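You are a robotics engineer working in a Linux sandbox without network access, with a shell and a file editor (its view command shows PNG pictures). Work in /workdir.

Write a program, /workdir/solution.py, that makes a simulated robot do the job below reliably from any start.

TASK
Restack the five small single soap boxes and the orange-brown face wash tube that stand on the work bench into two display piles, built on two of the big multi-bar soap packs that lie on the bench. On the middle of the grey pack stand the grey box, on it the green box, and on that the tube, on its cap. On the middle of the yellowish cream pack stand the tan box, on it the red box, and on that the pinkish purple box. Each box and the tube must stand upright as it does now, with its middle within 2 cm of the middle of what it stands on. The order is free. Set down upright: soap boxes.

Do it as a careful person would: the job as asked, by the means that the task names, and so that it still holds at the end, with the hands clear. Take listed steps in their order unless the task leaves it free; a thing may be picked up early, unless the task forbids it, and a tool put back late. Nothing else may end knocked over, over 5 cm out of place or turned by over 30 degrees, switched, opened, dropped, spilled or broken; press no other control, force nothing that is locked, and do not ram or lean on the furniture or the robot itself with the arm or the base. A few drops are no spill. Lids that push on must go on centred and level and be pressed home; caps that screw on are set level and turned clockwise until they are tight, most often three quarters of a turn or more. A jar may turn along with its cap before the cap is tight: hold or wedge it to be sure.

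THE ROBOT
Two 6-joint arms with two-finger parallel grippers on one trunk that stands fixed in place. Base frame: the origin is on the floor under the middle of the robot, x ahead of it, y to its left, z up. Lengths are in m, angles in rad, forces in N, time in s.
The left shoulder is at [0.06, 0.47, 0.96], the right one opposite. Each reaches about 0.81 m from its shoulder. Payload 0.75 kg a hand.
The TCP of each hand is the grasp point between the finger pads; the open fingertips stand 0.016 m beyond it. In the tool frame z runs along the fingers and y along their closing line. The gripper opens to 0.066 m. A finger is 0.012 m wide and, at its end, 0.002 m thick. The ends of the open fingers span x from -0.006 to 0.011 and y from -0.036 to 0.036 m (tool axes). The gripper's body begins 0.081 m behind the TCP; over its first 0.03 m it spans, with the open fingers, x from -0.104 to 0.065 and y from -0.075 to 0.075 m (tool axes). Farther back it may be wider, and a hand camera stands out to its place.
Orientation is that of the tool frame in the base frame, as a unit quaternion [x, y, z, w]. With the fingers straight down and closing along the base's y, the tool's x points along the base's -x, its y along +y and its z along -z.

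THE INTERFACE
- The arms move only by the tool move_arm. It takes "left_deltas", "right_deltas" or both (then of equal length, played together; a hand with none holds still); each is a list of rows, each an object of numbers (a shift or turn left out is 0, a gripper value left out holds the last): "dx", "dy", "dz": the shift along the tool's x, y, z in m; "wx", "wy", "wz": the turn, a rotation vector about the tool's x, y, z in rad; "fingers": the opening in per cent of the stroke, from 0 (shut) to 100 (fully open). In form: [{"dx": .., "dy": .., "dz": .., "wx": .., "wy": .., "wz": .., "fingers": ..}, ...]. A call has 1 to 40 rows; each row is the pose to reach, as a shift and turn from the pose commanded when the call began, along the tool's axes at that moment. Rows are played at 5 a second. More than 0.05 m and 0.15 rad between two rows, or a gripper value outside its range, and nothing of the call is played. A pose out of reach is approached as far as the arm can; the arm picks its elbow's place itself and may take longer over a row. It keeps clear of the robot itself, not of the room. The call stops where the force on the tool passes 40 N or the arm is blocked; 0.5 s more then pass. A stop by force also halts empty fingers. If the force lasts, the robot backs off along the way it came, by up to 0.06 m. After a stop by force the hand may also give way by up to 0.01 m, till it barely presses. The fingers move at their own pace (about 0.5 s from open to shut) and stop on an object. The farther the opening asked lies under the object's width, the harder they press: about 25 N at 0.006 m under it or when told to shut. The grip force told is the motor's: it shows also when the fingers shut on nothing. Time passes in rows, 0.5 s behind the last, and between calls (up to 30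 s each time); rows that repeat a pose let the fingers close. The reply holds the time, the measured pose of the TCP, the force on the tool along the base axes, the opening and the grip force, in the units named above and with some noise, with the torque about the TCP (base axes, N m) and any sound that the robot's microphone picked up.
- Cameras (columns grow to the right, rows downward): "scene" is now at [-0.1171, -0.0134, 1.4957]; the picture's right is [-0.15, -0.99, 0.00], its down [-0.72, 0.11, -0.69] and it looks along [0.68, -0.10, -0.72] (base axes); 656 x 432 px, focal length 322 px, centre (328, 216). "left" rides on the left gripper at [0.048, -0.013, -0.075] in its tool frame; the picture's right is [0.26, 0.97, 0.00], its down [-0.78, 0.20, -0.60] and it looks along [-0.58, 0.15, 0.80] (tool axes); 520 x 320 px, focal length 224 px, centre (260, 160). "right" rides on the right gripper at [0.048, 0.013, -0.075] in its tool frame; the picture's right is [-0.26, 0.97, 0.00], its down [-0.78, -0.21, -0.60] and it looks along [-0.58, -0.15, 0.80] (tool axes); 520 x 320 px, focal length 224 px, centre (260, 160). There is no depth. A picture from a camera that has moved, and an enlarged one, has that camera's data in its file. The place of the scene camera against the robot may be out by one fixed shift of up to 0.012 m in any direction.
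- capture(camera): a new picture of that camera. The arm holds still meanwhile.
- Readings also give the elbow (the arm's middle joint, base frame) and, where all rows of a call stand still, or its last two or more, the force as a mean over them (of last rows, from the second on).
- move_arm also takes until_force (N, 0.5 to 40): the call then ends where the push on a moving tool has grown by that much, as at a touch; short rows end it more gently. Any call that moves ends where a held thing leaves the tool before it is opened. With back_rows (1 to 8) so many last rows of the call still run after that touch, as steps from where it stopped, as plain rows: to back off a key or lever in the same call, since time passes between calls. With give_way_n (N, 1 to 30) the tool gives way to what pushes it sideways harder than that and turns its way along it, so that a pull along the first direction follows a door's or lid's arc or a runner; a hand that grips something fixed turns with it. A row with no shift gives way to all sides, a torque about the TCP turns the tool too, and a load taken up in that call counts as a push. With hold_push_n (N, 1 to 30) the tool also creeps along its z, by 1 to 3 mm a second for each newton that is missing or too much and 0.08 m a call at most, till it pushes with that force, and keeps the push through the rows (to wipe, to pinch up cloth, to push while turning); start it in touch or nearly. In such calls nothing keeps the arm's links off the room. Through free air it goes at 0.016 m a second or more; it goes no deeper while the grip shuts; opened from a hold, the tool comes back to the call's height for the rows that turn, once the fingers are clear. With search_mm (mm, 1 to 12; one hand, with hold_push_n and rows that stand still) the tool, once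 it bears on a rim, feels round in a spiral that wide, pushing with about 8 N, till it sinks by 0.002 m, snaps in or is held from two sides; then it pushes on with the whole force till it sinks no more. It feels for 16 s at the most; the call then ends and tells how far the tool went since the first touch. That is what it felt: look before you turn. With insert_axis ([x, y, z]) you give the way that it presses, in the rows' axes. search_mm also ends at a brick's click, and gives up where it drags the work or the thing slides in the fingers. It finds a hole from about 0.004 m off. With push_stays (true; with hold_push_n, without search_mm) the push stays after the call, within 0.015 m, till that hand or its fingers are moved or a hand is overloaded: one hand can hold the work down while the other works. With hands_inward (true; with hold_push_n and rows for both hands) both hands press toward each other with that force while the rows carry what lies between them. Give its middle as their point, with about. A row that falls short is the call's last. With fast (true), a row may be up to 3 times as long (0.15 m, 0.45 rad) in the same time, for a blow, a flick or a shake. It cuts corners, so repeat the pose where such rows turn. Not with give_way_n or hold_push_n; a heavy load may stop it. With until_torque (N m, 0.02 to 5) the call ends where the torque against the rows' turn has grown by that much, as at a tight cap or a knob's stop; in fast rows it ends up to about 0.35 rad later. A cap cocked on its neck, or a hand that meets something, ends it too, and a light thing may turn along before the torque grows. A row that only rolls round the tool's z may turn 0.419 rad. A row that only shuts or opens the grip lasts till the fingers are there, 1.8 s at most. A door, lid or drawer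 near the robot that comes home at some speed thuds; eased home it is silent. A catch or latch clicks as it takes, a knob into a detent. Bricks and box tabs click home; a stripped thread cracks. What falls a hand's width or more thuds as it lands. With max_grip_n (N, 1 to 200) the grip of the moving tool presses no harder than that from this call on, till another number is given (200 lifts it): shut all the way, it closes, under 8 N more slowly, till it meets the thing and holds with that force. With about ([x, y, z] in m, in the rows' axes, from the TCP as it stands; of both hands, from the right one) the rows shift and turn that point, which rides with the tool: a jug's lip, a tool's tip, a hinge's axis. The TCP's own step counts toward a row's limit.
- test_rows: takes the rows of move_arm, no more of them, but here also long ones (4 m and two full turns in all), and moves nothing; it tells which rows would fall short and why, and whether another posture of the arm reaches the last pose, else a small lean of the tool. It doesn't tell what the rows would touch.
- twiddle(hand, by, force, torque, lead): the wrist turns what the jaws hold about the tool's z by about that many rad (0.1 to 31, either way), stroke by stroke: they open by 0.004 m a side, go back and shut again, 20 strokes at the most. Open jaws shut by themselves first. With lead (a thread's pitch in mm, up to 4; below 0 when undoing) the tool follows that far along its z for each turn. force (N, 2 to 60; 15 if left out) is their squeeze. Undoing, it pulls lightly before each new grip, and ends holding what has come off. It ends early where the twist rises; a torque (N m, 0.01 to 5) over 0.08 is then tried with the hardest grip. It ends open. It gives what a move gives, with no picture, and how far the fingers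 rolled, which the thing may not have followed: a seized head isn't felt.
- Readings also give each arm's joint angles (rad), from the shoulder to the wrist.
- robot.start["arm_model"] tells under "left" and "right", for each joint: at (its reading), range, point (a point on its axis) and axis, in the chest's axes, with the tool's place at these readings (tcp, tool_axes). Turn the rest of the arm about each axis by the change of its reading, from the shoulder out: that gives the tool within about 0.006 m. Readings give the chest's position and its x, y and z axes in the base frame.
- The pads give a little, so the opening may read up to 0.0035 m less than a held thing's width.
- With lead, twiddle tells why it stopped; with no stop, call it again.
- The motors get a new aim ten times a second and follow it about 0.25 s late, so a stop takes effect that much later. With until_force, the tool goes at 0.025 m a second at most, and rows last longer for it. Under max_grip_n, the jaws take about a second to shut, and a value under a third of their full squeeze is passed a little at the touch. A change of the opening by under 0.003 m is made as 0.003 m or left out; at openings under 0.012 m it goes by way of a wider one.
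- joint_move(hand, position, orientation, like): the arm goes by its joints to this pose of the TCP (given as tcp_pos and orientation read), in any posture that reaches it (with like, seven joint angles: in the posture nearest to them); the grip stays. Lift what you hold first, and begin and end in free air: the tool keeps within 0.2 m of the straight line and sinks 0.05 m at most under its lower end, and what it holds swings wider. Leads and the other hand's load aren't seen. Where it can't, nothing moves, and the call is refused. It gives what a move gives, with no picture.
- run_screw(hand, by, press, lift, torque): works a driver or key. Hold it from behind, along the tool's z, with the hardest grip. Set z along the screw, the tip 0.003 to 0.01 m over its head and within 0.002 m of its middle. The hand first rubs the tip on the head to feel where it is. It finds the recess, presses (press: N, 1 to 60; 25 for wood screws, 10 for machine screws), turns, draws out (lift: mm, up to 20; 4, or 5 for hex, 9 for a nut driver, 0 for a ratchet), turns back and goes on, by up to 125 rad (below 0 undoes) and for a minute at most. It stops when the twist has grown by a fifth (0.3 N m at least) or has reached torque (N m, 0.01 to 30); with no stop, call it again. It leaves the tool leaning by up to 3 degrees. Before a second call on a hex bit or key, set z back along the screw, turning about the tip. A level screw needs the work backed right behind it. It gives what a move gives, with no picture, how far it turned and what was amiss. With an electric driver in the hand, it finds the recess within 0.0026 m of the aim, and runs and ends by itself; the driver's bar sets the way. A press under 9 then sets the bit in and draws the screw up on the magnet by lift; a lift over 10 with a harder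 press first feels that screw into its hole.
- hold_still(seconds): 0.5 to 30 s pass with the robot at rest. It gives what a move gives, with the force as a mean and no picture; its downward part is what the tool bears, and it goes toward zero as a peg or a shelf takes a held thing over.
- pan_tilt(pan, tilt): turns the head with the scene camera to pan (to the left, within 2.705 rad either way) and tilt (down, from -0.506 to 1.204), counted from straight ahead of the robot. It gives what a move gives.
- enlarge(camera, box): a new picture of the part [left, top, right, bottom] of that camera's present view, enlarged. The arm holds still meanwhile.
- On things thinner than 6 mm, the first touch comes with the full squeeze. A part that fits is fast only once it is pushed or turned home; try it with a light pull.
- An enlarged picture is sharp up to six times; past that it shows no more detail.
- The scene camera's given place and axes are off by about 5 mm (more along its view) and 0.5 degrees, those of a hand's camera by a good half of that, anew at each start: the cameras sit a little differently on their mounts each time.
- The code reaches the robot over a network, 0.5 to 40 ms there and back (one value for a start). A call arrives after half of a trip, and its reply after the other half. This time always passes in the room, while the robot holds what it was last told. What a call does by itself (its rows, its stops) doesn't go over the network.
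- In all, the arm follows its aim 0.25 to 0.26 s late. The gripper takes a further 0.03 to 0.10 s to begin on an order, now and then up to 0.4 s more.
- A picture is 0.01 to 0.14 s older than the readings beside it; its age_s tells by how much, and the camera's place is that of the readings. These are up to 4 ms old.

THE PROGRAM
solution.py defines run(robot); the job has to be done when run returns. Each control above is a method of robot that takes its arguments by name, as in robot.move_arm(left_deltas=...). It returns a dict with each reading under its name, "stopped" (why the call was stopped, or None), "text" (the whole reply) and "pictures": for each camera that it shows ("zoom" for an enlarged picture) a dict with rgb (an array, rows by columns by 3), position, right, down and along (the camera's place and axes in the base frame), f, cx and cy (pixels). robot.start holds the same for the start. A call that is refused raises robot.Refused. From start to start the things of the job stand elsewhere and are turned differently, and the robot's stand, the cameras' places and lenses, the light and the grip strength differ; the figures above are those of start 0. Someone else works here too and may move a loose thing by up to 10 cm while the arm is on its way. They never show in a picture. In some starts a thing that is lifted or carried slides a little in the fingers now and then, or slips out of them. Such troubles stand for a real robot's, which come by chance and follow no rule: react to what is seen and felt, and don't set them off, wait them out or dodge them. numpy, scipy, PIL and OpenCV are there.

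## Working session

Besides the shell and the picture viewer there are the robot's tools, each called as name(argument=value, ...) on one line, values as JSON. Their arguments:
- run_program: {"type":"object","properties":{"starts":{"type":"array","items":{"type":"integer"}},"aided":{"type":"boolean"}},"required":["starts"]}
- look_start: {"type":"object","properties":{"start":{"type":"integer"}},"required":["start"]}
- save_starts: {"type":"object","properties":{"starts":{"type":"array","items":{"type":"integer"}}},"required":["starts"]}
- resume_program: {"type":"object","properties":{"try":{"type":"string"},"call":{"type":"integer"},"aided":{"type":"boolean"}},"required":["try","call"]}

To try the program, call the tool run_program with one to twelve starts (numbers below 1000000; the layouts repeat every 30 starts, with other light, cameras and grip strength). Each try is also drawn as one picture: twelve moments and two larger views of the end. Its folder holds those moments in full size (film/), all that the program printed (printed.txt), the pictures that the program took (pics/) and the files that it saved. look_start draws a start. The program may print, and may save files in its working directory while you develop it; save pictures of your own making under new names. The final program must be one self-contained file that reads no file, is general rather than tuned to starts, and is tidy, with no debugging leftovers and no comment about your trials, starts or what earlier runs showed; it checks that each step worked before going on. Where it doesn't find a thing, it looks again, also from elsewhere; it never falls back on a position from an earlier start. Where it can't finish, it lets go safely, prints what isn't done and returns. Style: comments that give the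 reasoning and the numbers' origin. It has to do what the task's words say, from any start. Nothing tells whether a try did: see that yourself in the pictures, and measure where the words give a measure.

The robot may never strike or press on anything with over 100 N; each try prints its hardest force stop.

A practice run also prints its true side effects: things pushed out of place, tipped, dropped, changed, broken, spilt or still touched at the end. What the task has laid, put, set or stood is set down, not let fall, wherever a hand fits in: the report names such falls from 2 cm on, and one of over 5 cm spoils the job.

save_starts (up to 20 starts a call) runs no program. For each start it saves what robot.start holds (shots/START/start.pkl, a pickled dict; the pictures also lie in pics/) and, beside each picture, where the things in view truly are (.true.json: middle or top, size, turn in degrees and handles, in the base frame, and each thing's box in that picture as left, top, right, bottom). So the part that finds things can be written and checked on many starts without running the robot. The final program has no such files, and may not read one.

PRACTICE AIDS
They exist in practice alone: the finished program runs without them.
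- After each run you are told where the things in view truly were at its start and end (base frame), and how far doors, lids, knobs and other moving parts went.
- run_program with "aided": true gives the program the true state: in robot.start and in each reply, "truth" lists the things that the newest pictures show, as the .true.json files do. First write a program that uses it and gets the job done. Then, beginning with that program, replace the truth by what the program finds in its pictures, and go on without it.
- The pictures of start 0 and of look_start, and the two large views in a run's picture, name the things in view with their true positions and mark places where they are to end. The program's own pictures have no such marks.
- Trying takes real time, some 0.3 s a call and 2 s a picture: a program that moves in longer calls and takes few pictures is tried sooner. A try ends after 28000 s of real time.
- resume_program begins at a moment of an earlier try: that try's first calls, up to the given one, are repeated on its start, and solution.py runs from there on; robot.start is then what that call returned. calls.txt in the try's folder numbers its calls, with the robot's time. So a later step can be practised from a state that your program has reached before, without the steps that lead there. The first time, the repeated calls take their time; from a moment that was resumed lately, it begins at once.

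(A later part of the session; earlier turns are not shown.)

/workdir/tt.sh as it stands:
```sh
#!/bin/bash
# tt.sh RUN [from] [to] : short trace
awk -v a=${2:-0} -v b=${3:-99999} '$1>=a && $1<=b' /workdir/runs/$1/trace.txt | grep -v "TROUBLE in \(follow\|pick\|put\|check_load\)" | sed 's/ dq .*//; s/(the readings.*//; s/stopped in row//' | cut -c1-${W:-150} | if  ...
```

run_program(starts=[192,193,194,195,196,197], aided=true)

```text
start 192: the program ran to its end; ended at 413 s after 443 calls; force stops 0; side effects: ice box was dropped, not set down; picture: runs/048_start192/film.png
truly, at the start (base frame, m): menthol soap box middle [0.427, 0.17, 0.882], turned 90.0 degrees; dusty rose soap pack middle [0.532, 0.174, 0.879], turned -157.0 degrees; shea soap box middle [0.346, -0.061, 0.882], turned 90.0 degrees; dusty lemon soap pack middle [0.514, -0.081, 0.878], turned 47.0 degrees; aloe soap box middle [0.316, 0.168, 0.882], turned 90.0 degrees; tulsi soap box middle [0.419, -0.353, 0.882], turned 90.0 degrees; honey soap box middle [0.516, -0.305, 0.882], turned 90.0 degrees; clay face wash tube middle [0.425, 0.358, 0.935], turned 74.0 degrees
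truly, at the end (base frame, m): menthol soap box middle [0.529, 0.176, 0.941], turned -50.0 degrees; dusty rose soap pack middle [0.532, 0.174, 0.879], turned -157.0 degrees; shea soap box middle [0.515, -0.08, 0.938], turned 92.0 degrees; dusty lemon soap pack middle [0.514, -0.081, 0.878], turned 47.0 degrees; aloe soap box middle [0.53, 0.175, 1.005], turned 131.0 degrees; tulsi soap box middle [0.518, -0.08, 1.002], turned 92.0 degrees; honey soap box middle [0.518, -0.081, 1.066], turned 54.0 degrees; clay face wash tube middle [0.533, 0.176, 1.122], turned -80.0 degrees
truly, parts that move: stamp's sprung foot slides from 0 (shut) to 12 (open) mm: -0 at the start, -0 to -0 on the way, -0 at the end; scan key slides from 0 (shut) to 2 (open) mm: -0 at the start, -0 to -0 on the way, -0 at the end; spray bottle trigger turns from 0 (shut) to 20 (open) degrees: -0 at the start, -0 to -0 on the way, -0 at the end; kitchen scale tare button slides from 0 (shut) to 2 (open) mm: -0 at the start, -0 to -0 on the way, -0 at the end; print key slides from 0 (shut) to 2 (open) mm: -0 at the start, -0 to -0 on the way, -0 at the end; top pedestal drawer slides from 0 (shut) to 455 (open) mm: 0 at the start, 0 to 0 on the way, 0 at the end
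Trouble: fumbled.
Trouble: fumbled.
Both piles stand.

start 193: the program ran to its end; ended at 696 s after 665 calls; force stops 0; side effects: none; picture: runs/048_start193/film.png
truly, at the start (base frame, m): menthol soap box middle [0.377, 0.261, 0.882], turned 90.0 degrees; dusty rose soap pack middle [0.563, 0.224, 0.879], turned 126.0 degrees; shea soap box middle [0.421, -0.104, 0.882], turned 90.0 degrees; dusty lemon soap pack middle [0.567, 0.002, 0.878], turned 41.0 degrees; aloe soap box middle [0.47, 0.393, 0.882], turned 90.0 degrees; tulsi soap box middle [0.414, -0.245, 0.882], turned 90.0 degrees; honey soap box middle [0.57, -0.376, 0.882], turned 90.0 degrees; clay face wash tube middle [0.544, 0.476, 0.935], turned -123.0 degrees
truly, at the end (base frame, m): menthol soap box middle [0.564, 0.224, 0.941], turned 44.0 degrees; dusty rose soap pack middle [0.563, 0.224, 0.879], turned 126.0 degrees; shea soap box middle [0.57, 0.002, 0.938], turned 123.0 degrees; dusty lemon soap pack middle [0.567, 0.002, 0.878], turned 41.0 degrees; aloe soap box middle [0.566, 0.223, 1.005], turned -75.0 degrees; tulsi soap box middle [0.571, 0.004, 1.002], turned 55.0 degrees; honey soap box middle [0.577, 0.003, 1.066], turned 48.0 degrees; clay face wash tube middle [0.57, 0.224, 1.122], turned 103.0 degrees
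truly, parts that move: stamp's sprung foot slides from 0 (shut) to 12 (open) mm: -0 at the start, -0 to -0 on the way, -0 at the end; scan key slides from 0 (shut) to 2 (open) mm: -0 at the start, -0 to -0 on the way, -0 at the end; label printer lid turns from 0 (shut) to 105 (open) degrees: -0 at the start, -0 to -0 on the way, -0 at the end; spray bottle trigger turns from 0 (shut) to 20 (open) degrees: -0 at the start, -0 to -0 on the way, -0 at the end; kitchen scale tare button slides from 0 (shut) to 2 (open) mm: -0 at the start, -0 to -0 on the way, -0 at the end; print key slides from 0 (shut) to 2 (open) mm: -0 at the start, -0 to -0 on the way, -0 at the end; top pedestal drawer slides from 0 (shut) to 455 (open) mm: 0 at the start, 0 to 0 on the way, 0 at the end
Trouble: fumbled.
Trouble: the left hand is held back.
Trouble: fumbled.
Both piles stand.

start 194: the program ran to its end; ended at 510 s after 568 calls; force stops 0; side effects: none; picture: runs/048_start194/film.png
truly, at the start (base frame, m): menthol soap box middle [0.399, 0.17, 0.882], turned 90.0 degrees; dusty rose soap pack middle [0.491, 0.131, 0.879], turned -10.0 degrees; shea soap box middle [0.372, -0.119, 0.882], turned 90.0 degrees; dusty lemon soap pack middle [0.483, -0.113, 0.878], turned -84.0 degrees; aloe soap box middle [0.34, 0.306, 0.882], turned 90.0 degrees; tulsi soap box middle [0.319, -0.183, 0.882], turned 90.0 degrees; honey soap box middle [0.495, -0.38, 0.882], turned 90.0 degrees; clay face wash tube middle [0.451, 0.512, 0.935], turned 121.0 degrees; dusty aqua soap pack middle [0.67, 0.1, 0.878], turned 90.0 degrees; shelf care card middle [0.62, -0.22, 0.85], turned -90.0 degrees
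truly, at the end (base frame, m): menthol soap box middle [0.476, 0.042, 0.941], turned -55.0 degrees; dusty rose soap pack middle [0.475, 0.046, 0.879], turned -10.0 degrees; shea soap box middle [0.487, -0.11, 0.938], turned 66.0 degrees; dusty lemon soap pack middle [0.483, -0.113, 0.878], turned -84.0 degrees; aloe soap box middle [0.477, 0.041, 1.005], turned -70.0 degrees; tulsi soap box middle [0.49, -0.111, 1.002], turned 66.0 degrees; honey soap box middle [0.492, -0.111, 1.066], turned 59.0 degrees; clay face wash tube middle [0.475, 0.042, 1.122], turned 115.0 degrees
truly, parts that move: stamp's sprung foot slides from 0 (shut) to 12 (open) mm: -0 at the start, -0 to -0 on the way, -0 at the end; label printer lid turns from 0 (shut) to 105 (open) degrees: -0 at the start, -0 to -0 on the way, -0 at the end; scan key slides from 0 (shut) to 2 (open) mm: -0 at the start, -0 to -0 on the way, -0 at the end; kitchen scale tare button slides from 0 (shut) to 2 (open) mm: -0 at the start, -0 to -0 on the way, -0 at the end; top pedestal drawer slides from 0 (shut) to 455 (open) mm: 0 at the start, 0 to 0 on the way, 0 at the end; print key slides from 0 (shut) to 2 (open) mm: -0 at the start, -0 to -0 on the way, -0 at the end
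Trouble: the grey pack is no longer where it was.
Trouble: fumbled.
Trouble: fumbled.
Both piles stand.

start 195: the program ran to its end; ended at 703 s after 664 calls; force stops 0; side effects: none; picture: runs/048_start195/film.png
truly, at the start (base frame, m): menthol soap box middle [0.355, 0.032, 0.882], turned 90.0 degrees; dusty rose soap pack middle [0.529, 0.071, 0.879], turned 98.0 degrees; shea soap box middle [0.347, -0.252, 0.882], turned 90.0 degrees; dusty lemon soap pack middle [0.476, -0.156, 0.878], turned 110.0 degrees; aloe soap box middle [0.351, 0.223, 0.882], turned 90.0 degrees; tulsi soap box middle [0.328, -0.361, 0.882], turned 90.0 degrees; honey soap box middle [0.493, -0.505, 0.882], turned 90.0 degrees; clay face wash tube middle [0.455, 0.409, 0.935], turned 145.0 degrees; shelf care card middle [0.62, -0.32, 0.85], turned -90.0 degrees; dusty aqua soap pack middle [0.67, 0.0, 0.878], turned 90.0 degrees
truly, at the end (base frame, m): menthol soap box middle [0.532, 0.072, 0.941], turned 107.0 degrees; dusty rose soap pack middle [0.529, 0.071, 0.879], turned 98.0 degrees; shea soap box middle [0.478, -0.156, 0.938], turned 95.0 degrees; dusty lemon soap pack middle [0.476, -0.156, 0.878], turned 110.0 degrees; aloe soap box middle [0.535, 0.073, 1.005], turned 114.0 degrees; tulsi soap box middle [0.48, -0.156, 1.002], turned -93.0 degrees; honey soap box middle [0.483, -0.157, 1.066], turned 87.0 degrees; clay face wash tube middle [0.539, 0.073, 1.122], turned 100.0 degrees
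truly, parts that move: stamp's sprung foot slides from 0 (shut) to 12 (open) mm: -0 at the start, -0 to -0 on the way, -0 at the end; label printer lid turns from 0 (shut) to 105 (open) degrees: -0 at the start, -0 to -0 on the way, -0 at the end; scan key slides from 0 (shut) to 2 (open) mm: -0 at the start, -0 to -0 on the way, -0 at the end; kitchen scale tare button slides from 0 (shut) to 2 (open) mm: -0 at the start, -0 to -0 on the way, -0 at the end; print key slides from 0 (shut) to 2 (open) mm: -0 at the start, -0 to -0 on the way, -0 at the end; top pedestal drawer slides from 0 (shut) to 455 (open) mm: 0 at the start, 0 to 0 on the way, 0 at the end; spray bottle trigger turns from 0 (shut) to 20 (open) degrees: -0 at the start, -0 to -0 on the way, -0 at the end
Trouble: fumbled.
Trouble: fumbled.
Both piles stand.

start 196: the program ran to its end; ended at 854 s after 777 calls; force stops 0; side effects: night box tipped; night box on the floor; night box was dropped, not set down; picture: runs/048_start196/film.png
truly, at the start (base frame, m): menthol soap box middle [0.444, -0.034, 0.882], turned 90.0 degrees; dusty rose soap pack middle [0.514, 0.103, 0.879], turned 48.0 degrees; shea soap box middle [0.369, -0.048, 0.882], turned 90.0 degrees; dusty lemon soap pack middle [0.5, -0.152, 0.878], turned -92.0 degrees; aloe soap box middle [0.39, 0.262, 0.882], turned 90.0 degrees; tulsi soap box middle [0.405, -0.432, 0.882], turned 90.0 degrees; honey soap box middle [0.517, -0.353, 0.882], turned 90.0 degrees; clay face wash tube middle [0.425, 0.408, 0.935], turned -61.0 degrees; shelf care card middle [0.62, -0.32, 0.85], turned -90.0 degrees; sticky herbal soap pack middle [0.68, -0.13, 0.878], turned 90.0 degrees
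truly, at the end (base frame, m): menthol soap box middle [0.515, 0.102, 0.941], turned 100.0 degrees; dusty rose soap pack middle [0.514, 0.103, 0.879], turned 48.0 degrees; shea soap box middle [0.267, -0.611, 0.045], turned -68.0 degrees; dusty lemon soap pack middle [0.5, -0.152, 0.878], turned -92.0 degrees; aloe soap box middle [0.517, 0.1, 1.005], turned -79.0 degrees; tulsi soap box middle [0.405, -0.432, 0.882], turned 90.0 degrees; honey soap box middle [0.517, -0.353, 0.882], turned 90.0 degrees; clay face wash tube middle [0.519, 0.1, 1.122], turned -80.0 degrees
truly, parts that move: stamp's sprung foot slides from 0 (shut) to 12 (open) mm: -0 at the start, -0 to -0 on the way, -0 at the end; label printer lid turns from 0 (shut) to 105 (open) degrees: -0 at the start, -0 to -0 on the way, -0 at the end; spray bottle trigger turns from 0 (shut) to 20 (open) degrees: -0 at the start, -0 to -0 on the way, -0 at the end; scan key slides from 0 (shut) to 2 (open) mm: -0 at the start, -0 to -0 on the way, -0 at the end; kitchen scale tare button slides from 0 (shut) to 2 (open) mm: -0 at the start, -0 to -0 on the way, -0 at the end
Trouble: the right arm fell short (stopped in row 9 (right hand): the held thing left the tool; the commanded pose is now the measured one).
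Trouble: the right arm fell short (stopped in row 7 (right hand): the held thing left the tool; the commanded pose is now the measured one).
Trouble: fumbled.
Trouble: fumbled.
Trouble: nothing that is left can be found and reached.
Trouble: nothing that is left can be found and reached.
Trouble: nothing that is left can be found and reached.
Trouble: nothing that is left can be found and reached.
Trouble: nothing that is left can be found and reached.
Trouble: nothing that is left can be found and reached.
Trouble: the hand's camera does not show the tan box in its place.
Trouble: nothing that is left can be found and reached.
Trouble: nothing that is left can be found and reached.
Trouble: nothing that is left can be found and reached.
Not done: the tan box is not seen to stand on the cream pack.
Not done: the red box is not seen to stand on the tan box.
Not done: the purple box is not seen to stand on the red box.

start 197: the program ran to its end; ended at 802 s after 782 calls; force stops 0; side effects: none; picture: runs/048_start197/film.png
truly, at the start (base frame, m): menthol soap box middle [0.483, 0.01, 0.882], turned 90.0 degrees; dusty rose soap pack middle [0.634, 0.031, 0.879], turned 87.0 degrees; shea soap box middle [0.469, -0.336, 0.882], turned 90.0 degrees; dusty lemon soap pack middle [0.59, -0.144, 0.878], turned 59.0 degrees; aloe soap box middle [0.499, 0.245, 0.882], turned 90.0 degrees; tulsi soap box middle [0.573, -0.326, 0.882], turned 90.0 degrees; honey soap box middle [0.603, -0.529, 0.882], turned 90.0 degrees; clay face wash tube middle [0.607, 0.124, 0.935], turned 163.0 degrees
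truly, at the end (base frame, m): menthol soap box middle [0.633, 0.027, 0.941], turned 123.0 degrees; dusty rose soap pack middle [0.634, 0.031, 0.879], turned 87.0 degrees; shea soap box middle [0.626, -0.096, 0.938], turned 60.0 degrees; dusty lemon soap pack middle [0.624, -0.096, 0.878], turned 60.0 degrees; aloe soap box middle [0.637, 0.027, 1.005], turned 123.0 degrees; tulsi soap box middle [0.63, -0.098, 1.002], turned -127.0 degrees; honey soap box middle [0.633, -0.098, 1.066], turned -135.0 degrees; clay face wash tube middle [0.64, 0.027, 1.122], turned 40.0 degrees
truly, parts that move: stamp's sprung foot slides from 0 (shut) to 12 (open) mm: -0 at the start, -0 to -0 on the way, -0 at the end; spray bottle trigger turns from 0 (shut) to 20 (open) degrees: -0 at the start, -0 to -0 on the way, -0 at the end; kitchen scale tare button slides from 0 (shut) to 2 (open) mm: -0 at the start, -0 to -0 on the way, -0 at the end; scan key slides from 0 (shut) to 2 (open) mm: -0 at the start, -0 to -0 on the way, -0 at the end; print key slides from 0 (shut) to 2 (open) mm: -0 at the start, -0 to -0 on the way, -0 at the end; label printer lid turns from 0 (shut) to 105 (open) degrees: -0 at the start, -0 to -0 on the way, -0 at the end; top pedestal drawer slides from 0 (shut) to 455 (open) mm: 0 at the start, 0 to 0 on the way, 0 at the end
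Trouble: fumbled.
Trouble: the cream pack is no longer where it was.
Trouble: fumbled.
Both piles stand.
```

```bash
cd /workdir && W=150 ./tt.sh 048_start196 | grep -v "a[0-5] r0.47\| plan " | head -50; grep -h FUMBLE runs/048*/trace.txt
```

```text
 96  79.5 PICK left grey box lean 38 head -90 [0. 0. 0.] 0.055
121  99.9 PUT [506.6 101.8 940.5]
159 128.0 PICK right tan box lean 15 head 90 [0. 0. 0.] 0.066
173 144.5 !! stopped  9 (right hand): the held thing left the tool; the commanded pose is now the measured one
174 145.3 SAYS Trouble: the right arm fell short ( 9 (right hand): the held thing left the tool; the commanded pose is now the measured one).
191 153.0   find tan box 1.76 known err [ 0.5 -0.8 -0.3] tilt 0/0.0 [0.39, -0.061, 0.882] 0
201 164.8 PICK right tan box lean 15 head 97 [0. 0. 0.] 0.066
216 180.6 !! stopped  7 (right hand): the held thing left the tool; the commanded pose is now the measured one
217 181.4 SAYS Trouble: the right arm fell short ( 7 (right hand): the held thing left the tool; the commanded pose is now the measured one).
234 189.2   find tan box 1.79 known err [ 0.5 -0.  -0.3] tilt 0/0.0 [0.398, -0.071, 0.882] 0
242 201.1 PICK left green box lean 45 head 90 [0. 0. 0.] 0.066
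264 225.0 PUT [ 507.2  100.8 1004.5]
310 261.6 PICK right tan box lean 15 head 97 [ 0.  0. 12.] 0.066
331 282.1 FUMBLE at [ 410.2  -88.4 1003. ] w0.0
331 282.1 SAYS Trouble: fumbled.
355 289.8   find tan box 1.42 known err [ 0.3 -0.3  0.2] tilt 90/90.0 [0.353, -0.076, 0.868] 90
357 320.4   still red box b0.92 a6 r0.47 err [ 3.3 -0.2 -0.3] tilt 0/0.0
365 320.4 PICK right tan box lean 15 head -113 [-18.  -8.   0.] 0.066
391 361.0 FUMBLE at [ 248.6 -202.7  954.5] w0.0
391 361.0 SAYS Trouble: fumbled.
409 366.9   find tan box 0.73 known  [0.267, -0.611, 0.045] 90
411 379.9   find tan box 0.41 known  [0.267, -0.611, 0.045] 90
415 394.3   find tan box 0.62 known  [0.267, -0.611, 0.045] 90
423 408.2 PICK left tube lean 75 head -61 [0. 0. 5.] 0.066
442 429.9 PUT [ 510.4   99.2 1121.5]
475 451.6   find tan box 0.74 known  [0.267, -0.611, 0.045] 90
477 464.2   find tan box 0.50 known  [0.267, -0.611, 0.045] 90
481 477.8   find tan box 0.85 known err [451.1 496.2 823.2] tilt 90/90.0 [0.267, -0.611, 0.045] 90
483 487.1 SAYS Trouble: nothing that is left can be found and reached.
499 487.1   find tan box 0.74 known  [0.267, -0.611, 0.045] 90
501 510.9   find tan box 0.73 known  [0.267, -0.611, 0.045] 90
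503 517.8 SAYS Trouble: nothing that is left can be found and reached.
519 517.8   find tan box 0.74 known  [0.267, -0.611, 0.045] 90
521 528.9   find tan box 0.48 known  [0.267, -0.611, 0.045] 90
523 538.2 SAYS Trouble: nothing that is left can be found and reached.
539 538.2   find tan box 0.74 known  [0.267, -0.611, 0.045] 90
541 550.0   find tan box 0.79 known err [400.3 474.9 823.2] tilt 90/90.0 [0.267, -0.611, 0.045] 90
543 558.0 SAYS Trouble: nothing that is left can be found and reached.
565 558.0   find tan box 0.74 known  [0.267, -0.611, 0.045] 90
567 586.1   find tan box 0.77 known  [0.267, -0.611, 0.045] 90
571 600.4   find tan box 0.76 known  [0.267, -0.611, 0.045] 90
573 609.4 SAYS Trouble: nothing that is left can be found and reached.
595 609.4   find tan box 0.74 known  [0.267, -0.611, 0.045] 90
597 624.7   find tan box 0.73 known  [0.267, -0.611, 0.045] 90
601 639.6   find tan box 0.47 known  [0.267, -0.611, 0.045] 90
603 650.4 SAYS Trouble: nothing that is left can be found and reached.
626 650.4   find tan box 0.74 known  [0.267, -0.611, 0.045] 90
628 664.9   find tan box 0.72 known  [0.267, -0.611, 0.045] 90
632 678.7   find tan box 0.81 known err [365.5 482.5 849.8] tilt 90/90.0 [0.267, -0.611, 0.045] 90
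643 696.2   MISS tan box [0.0 0.0 0.0|0.0 0.0 0.0] tan x-0.01/26 greex0.00/0 tubee-0.06/0 greyk0.36/6 greyx0.00/0
118 120.6 FUMBLE at [536.4 184.6 993.9] w0.0
163 159.3 FUMBLE at [361.1 -50.7 925.1] w36.1
108 106.1 FUMBLE at [ 631.8  210.4 1002.2] w0.0
384 411.3 FUMBLE at [ 519.9  110.6 1119.2] w0.0
198 197.6 FUMBLE at [331.2 310.4 914.9] w36.3
517 475.8 FUMBLE at [433.2 436.9 996. ] w15.3
114  98.5 FUMBLE at [470.7  53.1 994.8] w0.0
167 160.4 FUMBLE at [ 387.8 -238.4  990. ] w0.0
331 282.1 FUMBLE at [ 410.2  -88.4 1003. ] w0.0
391 361.0 FUMBLE at [ 248.6 -202.7  954.5] w0.0
111 108.4 FUMBLE at [ 500.8 -241.4  988.7] w0.0
312 336.3 FUMBLE at [ 495.6 -259.4  918.2] w36.2
```

```bash
cd /workdir && for r in 192 193 194 195 197; do echo == $r; W=140 ./tt.sh 048_start$r | grep -v "a[0-5] r0.47\| plan \|truth\|still\|CAMS.* [0-9] b" | grep -A7 FUMBLE | grep -v "fumbled\|^--"; done
```

```text
== 192
118 120.6 FUMBLE at [536.4 184.6 993.9] w0.0
136 127.3   find grey box 1.18 known err [-1.2  1.  -1.3] tilt 0/0.0 [0.529, 0.177, 0.941] 0
146 139.8 PICK right tan box lean 53 head 91 [0. 0. 0.] 0.066
163 159.3 FUMBLE at [361.1 -50.7 925.1] w36.1
165 159.3     CAMS  43 b1.02 a17 e[ 1. -1. -0.] b1.25 a69 e[ 1. -1. -0.] 4.4s
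182 174.7 PUT [521.2 -69.8 937.5]
218 213.6 PICK left green box lean 45 head -89 [0. 0. 0.] 0.066
239 234.6 PUT [ 534.3  187.3 1003.7]
276 264.1 PICK right red box lean 53 head 91 [0. 0. 0.] 0.066
298 284.5 PUT [ 523.2  -69.2 1001.5]
== 193
108 106.1 FUMBLE at [ 631.8  210.4 1002.2] w0.0
134 113.1   find grey box 0.99 known err [ 1.1 -0.2 -0.2] tilt 90/90.0 [0.676, 0.18, 0.895] 90
142 143.6 PICK left tan box lean 53 head -90 [ 0.  0. 12.] 0.066
163 161.8 PUT [569.9   7.3 937.5]
202 207.3 PICK right red box lean 60 head 90 [ 0.  0. 12.] 0.066
224 228.9 PUT [ 573.3    6.7 1001.5]
263 278.7 PICK right purple box lean 60 head 90 [-18.   0.   0.] 0.066
384 411.3 FUMBLE at [ 519.9  110.6 1119.2] w0.0
422 418.7   find grey box 1.50 known err [-0.1 -0.  -0.2] tilt 90/90.0 [0.517, 0.107, 0.895] 90
432 457.1 PICK left grey box lean 23 head -78 [0. 0. 0.] 0.066
454 475.8 PUT [430.  120.  894.7]
496 518.3 PICK left grey box lean 15 head -149 [-18.   0.   0.] 0.066
517 554.0 PUT [565.2 228.3 940.5]
557 592.8 PICK left green box lean 45 head 90 [0. 0. 0.] 0.066
== 194
198 197.6 FUMBLE at [331.2 310.4 914.9] w36.3
200 197.6     CAMS  35 b1.00 a19 e[-2. -1. -1.] b1.24 a50 e[-1. -1. -1.] 4.7s
219 217.0 PUT [ 468.2   48.1 1004.5]
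257 259.4 PICK right red box lean 15 head 90 [-18.   0.   0.] 0.066
278 279.1 PUT [ 370.  -320.   881.7]
315 311.5 PICK right tan box lean 23 head 90 [-18.   0.  12.] 0.055
339 329.1 PUT [ 476.2 -107.8  937.5]
517 475.8 FUMBLE at [433.2 436.9 996. ] w15.3
518 475.8     CAMS  73 b0.76 a64 e[-2. -0.  5.] 0.3s
539 486.1 PUT [ 470.1   46.5 1121.5]
568 508.5 SAYS Both piles stand.
568 508.5 real 895 s, cpu 177 s, pictures 413, mem 622
== 195
114  98.5 FUMBLE at [470.7  53.1 994.8] w0.0
138 105.8   find grey box 1.41 known err [ 0.4 -0.5  0.2] tilt 90/90.0 [0.41, 0.068, 0.868] 90
147 140.5 PICK right tan box lean 15 head -90 [0. 0. 0.] 0.066
167 160.4 FUMBLE at [ 387.8 -238.4  990. ] w0.0
186 167.4   find tan box 1.65 known err [ 0.  -0.6 -0.3] tilt 0/0.0 [0.382, -0.237, 0.882] 0
195 191.8 PICK right tan box lean 15 head 110 [-18.   0.   0.] 0.066
217 211.7 PUT [ 479.4 -157.   937.5]
255 260.2 PICK right red box lean 38 head -90 [0. 0. 0.] 0.066
276 284.6 PUT [ 482.  -157.1 1001.5]
315 333.7 PICK right purple box lean 45 head 90 [0. 0. 0.] 0.066
== 197
111 108.4 FUMBLE at [ 500.8 -241.4  988.7] w0.0
132 115.9   find tan box 1.76 known err [ 0.8  0.  -0.3] tilt 0/0.0 [0.51, -0.24, 0.882] 0
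142 142.0 PICK right tan box lean 8 head -94 [0. 0. 0.] 0.066
146 148.8 TROUBLE in close_in the cream pack is no longer where it was b0.21 a142
146 148.8 TROUBLE in close_in the cream pack is no longer where it was b0.21 a142
146 148.8 SAYS Trouble: the cream pack is no longer where it was.
160 155.9   find cream pack 1.75 known err [-0.9  0.4 -0.5] tilt 0/0.0 [0.624, -0.096, 0.878] 0
312 336.3 FUMBLE at [ 495.6 -259.4  918.2] w36.2
314 336.3     CAMS  41 b0.92 a33 e[-0. -2. -1.] b1.24 a71 e[-0.  0.  0.] 4.8s
331 355.0 PUT [ 460.  -240.   881.7]
369 394.4 PICK right tan box lean 53 head 0 [0. 0. 0.] 0.066
395 426.5 PUT [613.  -98.3 937.5]
432 465.4 PICK left green box lean 60 head -90 [18.  0.  0.] 0.066
457 493.7 PUT [ 622.9   25.2 1004.5]
```

```bash
cd /workdir && ls && wc -l src/*.py && cat build.sh && cat ed.py
```

```text
a.txt
b.txt
build.sh
cam.pkl
cam2.pkl
collect1.py
debug.py
ed.py
exp2.py
exp3.py
faces0.pkl
faces1.pkl
final_028.py
final_045.py
fp.py
kin.py
lib.py
m.png
mm.py
mont.py
mv.py
odd.sh
pics
replay.py
replay2.py
res0.pkl
res1.pkl
rs.py
runs
shots
solution.py
src
src_012
src_014
src_016
src_019
src_021
src_027
src_034
src_035a
src_036
src_037
src_038
src_042
src_045
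start0
t1.py
t10.py
t11.py
t11b.py
t12.py
t13.py
t14.py
t15.py
t16.py
t17.py
t18.py
t19.py
t2.py
t20.py
t21.py
t22.py
t23.py
t24.py
t25.py
t26.py
t27.py
t28.py
t29.py
t3.py
t30.py
t30b.py
t31.py
t32.py
t33.py
t34.py
t35.py
t36.py
t37.py
t38.py
t39.py
t4.py
t40.py
t41.py
t42.py
t43.py
t44.py
t45.py
t46.py
t47.py
t48.py
t49.py
t5.py
t50.py
t51.py
t52.py
t53.py
t54.py
t55.py
t56.py
t57.py
t58.py
t59.py
t6.py
t60.py
t61.py
t62.py
t63.py
t7.py
t8.py
t9.py
tr.py
tt.sh
tubes.pkl
unused.py
vis0.py
   184 src/10_geometry.py
   119 src/20_pictures.py
   509 src/30_things.py
   261 src/35_scene.py
    48 src/40_arm.py
   195 src/42_motion.py
   208 src/50_planning.py
   316 src/60_handling.py
   339 src/70_job.py
  2179 total
#!/bin/bash
# build.sh final | build.sh FLAGS
cd /workdir
python - "$1" <<'P'
import sys,glob
parts=[open(f).read().strip('\n') for f in sorted(glob.glob('src/[0-9]*.py'))]
s='\n\n\n'.join(parts)+'\n'
if sys.argv[1]!='final': s+=open('debug.py').read()+'_FLAGS = %r\n'%sys.argv[1]
compile(s,'solution.py','exec');open('solution.py','w').write(s);print(len(s.splitlines()),'lines')
P
def sub(p,a,b):
    p='/workdir/'+p
    s=open(p).read(); assert s.count(a)==1,(p,a,s.count(a)); open(p,'w').write(s.replace(a,b))
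def cut(p,a,b,new):
    p='/workdir/'+p
    s=open(p).read(); i=s.index(a); j=s.index(b,i) if b else len(s); open(p,'w').write(s[:i]+new+s[j:])
```

```bash
cd /workdir && cat src/70_job.py
```

```text
# ---------------------------------------------------------------- the job

PILES = (("grey pack", "grey box", "green box", "tube"), ("cream pack", "tan box", "red box", "purple box"))
CENTRED = 0.012     # of the 2 cm allowed; the rest is left for the error of seeing it
Plan = namedtuple("Plan", "cost hand thing grasp opening stands stand")
NO_PLAN = Plan(np.inf, *[None] * 6)


def offset(thing, support):
    """The thing's distance from the support's middle if its foot is level with that top, else infinite."""
    if thing is support or thing.pose is None or support.pose is None:
        return np.inf
    foot = thing.position[2] - rest_height(thing, thing.pose[:3, :3])
    top = support.position[2] + rest_height(support, -support.pose[:3, :3])
    return norm((thing.position - support.position)[:2]) if abs(foot - top) < 0.012 else np.inf


def stands_on(thing, support):
    return offset(thing, support) < CENTRED and tilt(thing.pose) < 0.1


def dearer(plan, cost):
    return plan._replace(cost=plan.cost + cost)


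def cheapest(plans):
    return min(plans, key=lambda plan: plan.cost, default=NO_PLAN)


class Job:
    def __init__(self, robot):
        self.scene = Scene(robot, [Arm(robot, side) for side in ("left", "right")])
        self.hands = [Hand(arm, self.scene) for arm in self.scene.arms]
        self.piles = [[self.scene.things[name] for name in pile] for pile in PILES]
        self.setbacks = 0       # troubles since the last move that worked
        self.tried = []         # the plans begun since then
        self.moves = Counter()  # how often each thing has been moved

    def resting_on(self, support):
        """What is on top of the support. Packs and boxes are about as tall, so the nearest counts."""
        things = self.scene.things.values()
        return [thing for thing in things
                if offset(thing, support) == min(offset(thing, other) for other in things) < 0.075]

    def loose(self):
        return [thing for thing, _ in self.scene.placed() if on_bench(thing) and not thing.is_pack]

    def open_steps(self):
        """(level, thing, support) for the lowest thing of each pile that isn't in its place."""
        steps = [next(((level, thing, support) for level, (support, thing) in enumerate(zip(pile, pile[1:]))
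                       if not stands_on(thing, support)), None) for pile in self.piles]
        return [step for step in steps if step]

    def pile_stands(self, thing, support, above=0.0):
        """Poses on or above the support's middle, and their costs: a box is steadiest in line
        with a box, and must not catch on a neighbour that is taller than its support."""
        yaws = np.arange(48) * np.pi / 24
        middle = support.position + UP * ((support.size[2] + thing.size[2]) / 2 + above)
        stands = nudge(frame(middle, support.pose[:3, :3]), slide(np.c_[0 * yaws, 0 * yaws, yaws]))
        costs, spots = np.abs(np.sin(yaws)) * (thing.is_box and support.is_box), apply(stands, thing.spots)
        for other in self.loose():
            if other is not thing:
                costs += (short_of(0.015, distance_to(other, other.pose, spots).min(1)) / 0.002) ** 2
        return stands, costs

    def bench_stands(self, thing, rests=(np.eye(3),), claimed=()):
        """Poses on bare parts of the bench, out of the way of the piles and of the claimed balls,
        and their costs."""
        scene = self.scene
        places = grid(np.arange(0.28, 0.62, 0.03), np.arange(-0.56, 0.57, 0.04), [BENCH_Z + 0.01])
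        room = np.minimum(scene.look_up(distance_transform_edt(scene.on_bench) * CELL, places),
                          scene.look_up(scene.clutter, places))
        for other, where in scene.obstacles(thing):
            room = np.minimum(room, distance_to(other, where, places) - 0.03 * other.is_pack)
        cost = 30 * short_of(0.11, room) + 3 * norm((places - thing.position)[:, :2])
        for points, radii in claimed:
            apart = points - places[:, None]
            apart[..., 2] = np.maximum(apart[..., 2] - thing.size[2], 0)
            cost += 60 * short_of(0.07, (norm(apart) - radii).min(1))
        cost[room < 0.065] = np.inf
        chosen = peaks(-cost, places, 14 // len(rests), 0.055)
        yaws = np.arange(12) * np.pi / 6
        stands = [frame((*places[index, :2], BENCH_Z + rest_height(thing, rest)), turn(yaw * UP) @ rest)
                  for index in chosen for rest in rests for yaw in yaws]
        return np.reshape(stands, (-1, 4, 4)), np.repeat(cost[chosen], len(rests) * len(yaws))

    def plan(self, thing, stands, hands, without=None, grasps=None):
        """The least awkward way to bring the thing from where it is to one of the stands,
        supposing that without were out of the way."""
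        others = [pair for pair in self.scene.obstacles(thing) if pair[0] is not without]
        grasps, best = grasps or grasps_of(thing), NO_PLAN
        for hand in hands:
            take = hand.planner.costs(thing, thing.pose[None], grasps, others)[0] + grasps[2]
            for tried in self.tried:        # what has just failed is not done the same way again
                if tried.hand is hand and tried.thing is thing:
                    take += 3 * (np.linalg.norm(grasps[0] - tried.grasp, axis=(1, 2)) < 0.5)
            usable = np.flatnonzero(np.isfinite(take))
            leave = hand.planner.costs(thing, stands[0], [column[usable] for column in grasps], others, True)
            total = take[usable] + leave + stands[1][:, None]
            if total.min(initial=np.inf) < best.cost:
                row, column = np.unravel_index(total.argmin(), total.shape)
                best = Plan(total.min(), hand, thing, grasps[0][usable[column]], grasps[1][usable[column]],
                            stands, stands[0][row])
        return best

    def by_way_of(self, thing, stopovers, goals):
        """A move to one of the stopovers, with the cost of taking the thing on to the goals included."""
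        grasps, others = grasps_of(thing), self.scene.obstacles(thing)
        onward = np.full(len(stopovers[0]), np.inf)
        for hand in self.hands:
            leave = hand.planner.costs(thing, goals[0], grasps, others, True) + goals[1][:, None] + grasps[2]
            leave = leave.min(0, initial=np.inf)
            usable = np.flatnonzero(leave < leave.min() + 12)
            take = hand.planner.costs(thing, stopovers[0], [column[usable] for column in grasps], others)
            onward = np.minimum(onward, (take + leave[usable]).min(1, initial=np.inf))
        return self.plan(thing, (stopovers[0], stopovers[1] + onward), self.hands)

    def claims(self, but):
        """Balls over the room that the hands will need to take up the boxes that are still to be piled."""
        claimed = []
        for pack, *things in self.piles:
            for level, thing in enumerate(things):
                if thing.is_box and thing is not but and thing in self.loose() and pack.pose is not None:
                    goals = self.pile_stands(thing, pack, level * thing.size[2])
                    plan = self.plan(thing, goals, self.hands, but)
                    if np.isfinite(plan.cost):
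                        poses = [pose @ plan.grasp @ frame((0, 0, -back))
                                 for pose in (thing.pose, plan.stand) for back in (0, BACK)]
                        _, points, radii = plan.hand.arm.body(np.array(poses), STROKE)
                        claimed.append((points.reshape(-1, 3), np.tile(radii, len(poses))))
        return claimed

    def aside(self, thing):
        """A move that stands the thing on the bench, or first what lies on it. A hand turns a
        thing by a quarter at most, so a box that lies flat or upside down is stood on end first,
        and a tube whose cap points the wrong way is laid down the other way round."""
        for other in self.resting_on(thing):
            return self.aside(other)
        stands = self.bench_stands(thing, claimed=self.claims(thing))
        plan = self.plan(thing, stands, self.hands)
        if np.isfinite(plan.cost):
            return plan
        return self.by_way_of(thing, self.bench_stands(thing, thing.rests[1]), stands)

    def next_move(self, thing, support):
        """Straight to the pile if that is easy; else by way of the bench, with a new grasp;
        else whatever is in the way is set aside. Each extra move costs, the more so if repeated."""
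        for other in self.resting_on(thing) + self.resting_on(support):
            if other is not thing:
                return self.aside(other)
        goals = self.pile_stands(thing, support)
        plans = [self.plan(thing, goals, self.hands)]
        if plans[0].cost > 7:
            upright = tilt(thing.pose) < 0.3
            plan = self.by_way_of(thing, self.bench_stands(thing), goals) if upright else self.aside(thing)
            plans.append(dearer(plan, 3 + 2 * self.moves[thing]))
        for other in self.loose():
            least = cheapest(plans).cost
            if least > 12 and other is not thing and norm(other.position - thing.position) < 0.25:
                freed = self.plan(thing, goals, self.hands, other).cost + 5 + 4 * self.moves[other]
                if freed < least:
                    plans.append(dearer(self.aside(other), freed))
        return cheapest(plans)

    def shoves(self, thing, movable):
        """If the thing has come to lie where no grasp fits it, even with the movable things gone,
        the plans to shove it on until one does. It goes lengthwise, which doesn't tip it."""
        scene, grasps, axes = self.scene, grasps_of(thing), thing.pose[:3, :3]
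        others, far = scene.obstacles(thing), np.arange(15) * 0.01

        def take(stands, others):
            return np.min([hand.planner.costs(thing, stands, grasps, others) for hand in self.hands], (0, 2))

        if np.isfinite(take(thing.pose[None], [pair for pair in others if pair[0] not in movable])[0]):
            return
        along = unit(axes[:, np.argmax(thing.size * (np.abs(axes[2]) < 0.5))] * [1, 1, 0])
        for way in along, -along:
            stands = np.array([shifted(thing.pose, length * way) for length in far])
            spots = apply(stands, thing.spots)
            gaps = np.minimum(*self.hands[0].planner.gaps(spots, 0.0, others))
            # It may graze what it touches, but not press on into it, nor go over the bench's edge.
            free = (gaps > min(gaps[0], 0.004) - 0.004) & scene.look_up(scene.on_bench, spots).all(1)
            costs = np.where(np.logical_and.accumulate(free), take(stands, others) + 30 * far, np.inf)
            yield self.plan(thing, (stands, costs), self.hands, grasps=shoves_of(thing, way))

    def choose(self, steps):
        """The move that is best made next. Low levels go first, so that the arms need not
        pass tall piles, and the tube, which topples easily, comes last."""
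        plans = []
        for _, thing, support in sorted(steps, key=lambda step: (step[1].is_tube, step[0])):
            enough = plans and plans[0].cost < (np.inf if thing.is_tube else 5)
            if thing.pose is not None and support.pose is not None and not enough:
                plans.append(dearer(self.next_move(thing, support), 4 * len(plans)))
        return cheapest(plans)

    def approach(self, plan):
        """Bring the hand to where its own camera confirms the thing's place."""
        hand, thing = plan.hand, plan.thing
        heading, looks = heading_of(thing.pose @ plan.grasp), ((0, 0.4), (0.6, 0.7), (-0.6, 0.7))
        if not any(hand.look_at(thing, heading + swing, lean) for swing, lean in looks):
            hand.looks = 0
            thing.mistrust()
            raise Trouble(f"the hand's camera does not show the {thing.name} in its place")

    def move(self, plan):
        hand, thing = plan.hand, plan.thing
        try:
            self.approach(plan)
            better = self.plan(thing, plan.stands, [hand])      # that look has cleared up the clutter
            plan = better if np.isfinite(better.cost) else plan
        finally:
            self.tried.append(plan)
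        hand.pick(thing, plan.grasp, plan.opening)
        self.moves[thing] += 1
        self.deliver(hand, plan.stands)

    def unwedge(self, movable=()):
        """Shove one thing free; False if there is none that needs it and allows it."""
        steady = [thing for thing in self.loose() if thing.is_box or tilt(thing.pose) > 0.5]
        plan = cheapest(plan for thing in steady if self.moves[thing] < 6
                        for plan in self.shoves(thing, movable))
        if not np.isfinite(plan.cost):
            return False
        self.tried.append(plan)
        self.approach(plan)
        self.moves[plan.thing] += 1
        plan.hand.shove(plan.thing, plan.grasp, plan.opening, plan.stand)
        return True

    def best_stand(self, hand, stands):
        """The best of the stands for the way the load now sits in the fingers."""
        thing, others = hand.load, self.scene.obstacles(hand.load)
        grasp = np.linalg.inv(hand.held)[None], np.array([hand.arm.width + 0.022])
        costs = hand.planner.costs(thing, stands[0], grasp, others, True)[:, 0] + stands[1]
        if np.linalg.inv(hand.held)[2, 3] > 0.065:      # held by its last 2 cm, the tube could drop on a pile
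            costs[stands[0][:, 2, 3] > BENCH_Z + 0.1] = np.inf
        if not np.isfinite(costs).any():
            raise Awkward(f"the {thing.name} can't be set down there as it is held")
        return stands[0][costs.argmin()]

    def deliver(self, hand, stands):
        for _ in range(4):
            stand = self.best_stand(hand, stands)
            if hand.carry(stand):
                self.scene.check_near(stand[:3, 3], NEAR, hand.load)
                return hand.put(stand)
        raise Trouble(f"the {hand.load.name} keeps sliding")

    def havens(self, thing):
        """Stands for a load left over from trouble: on its pile if that is ready, else on the bench."""
        below = next(pile[:pile.index(thing)] for pile in self.piles if thing in pile)
        ready = below and below[0].pose is not None and all(map(stands_on, below[1:], below))
        if ready and self.resting_on(below[-1]) in ([], [thing]) and self.setbacks < 3:
            yield self.pile_stands(thing, below[-1])
        for rests in thing.rests:
            yield self.bench_stands(thing, rests)

    def unload(self, hand):
        """Set down a load left over from trouble; by touch if it dangles or nothing else has worked."""
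        thing = hand.load
        if self.setbacks > 4:
            return hand.abandon()
        with suppress(Dangling):
            hand.check_load()
            self.scene.refresh(thing)
            for stands in self.havens(thing):
                with suppress(Awkward):
                    return self.deliver(hand, stands)
        # Hanging by a corner, a box reaches 6 cm lower than it did.
        hand.held = np.linalg.inv(hand.arm.pose) @ shifted(thing.pose, -0.06 * UP)
        with suppress(Awkward):
            hand.arm.follow(hand.route_over(self.best_stand(hand, self.bench_stands(thing))))
        hand.abandon()

    def begin(self):
        """Draw the hands out of the head's view, high over everything, and find the things."""
        for hand in self.hands:
            hand.arm.anchor()
            hand.arm.straight(hand.home, 0.03, learn=False)
        self.scene.aim_head()
        self.scene.first_survey()

    def step(self):
        """One move of one thing. True if there was nothing left to do."""
        if self.scene.filled is None:
            self.begin()
        for hand in self.hands:
            hand.withdraw()
            if hand.load is not None:
                self.unload(hand)
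                hand.withdraw()
        self.scene.refresh()
        if not self.open_steps():
            return True
        for hand in self.hands:
            hand.true_up()
            for thing in self.scene.missing():
                with suppress(Trouble):
                    hand.seek(thing)
            hand.withdraw()
        # What is wedged against a pack is freed first, while the pile there is still low.
        if self.open_steps() and not self.unwedge(movable=self.loose()):
            plan = self.choose(self.open_steps())
            if np.isfinite(plan.cost):
                self.move(plan)
            elif not self.unwedge():
                for _, thing, _ in self.open_steps():
                    thing.mistrust()
                raise Trouble("nothing that is left can be found and reached")
        return False

    def give_up(self):
        for hand in self.hands:
            with suppress(Exception):       # one hand's trouble must not leave the other holding on
                if hand.load is not None and hand.arm.width >= EMPTY:
                    hand.abandon()
                hand.withdraw()
        for pile in self.piles:
            for support, thing in zip(pile, pile[1:]):
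                if not stands_on(thing, support):
                    print(f"Not done: the {thing.name} is not seen to stand on the {support.name}.")

    def run(self):
        for _ in range(40):     # six moves do it if nothing is in the way and nothing slips
            try:
                if self.step():
                    print("Both piles stand.")
                    return
                self.setbacks, self.tried = 0, []
            except Exception as trouble:    # a refused call or a useless picture is trouble as well
                print(f"Trouble: {trouble}.")
                self.setbacks += 1
                if self.setbacks > 9:
                    break
        self.give_up()


def run(robot):
    Job(robot).run()
```

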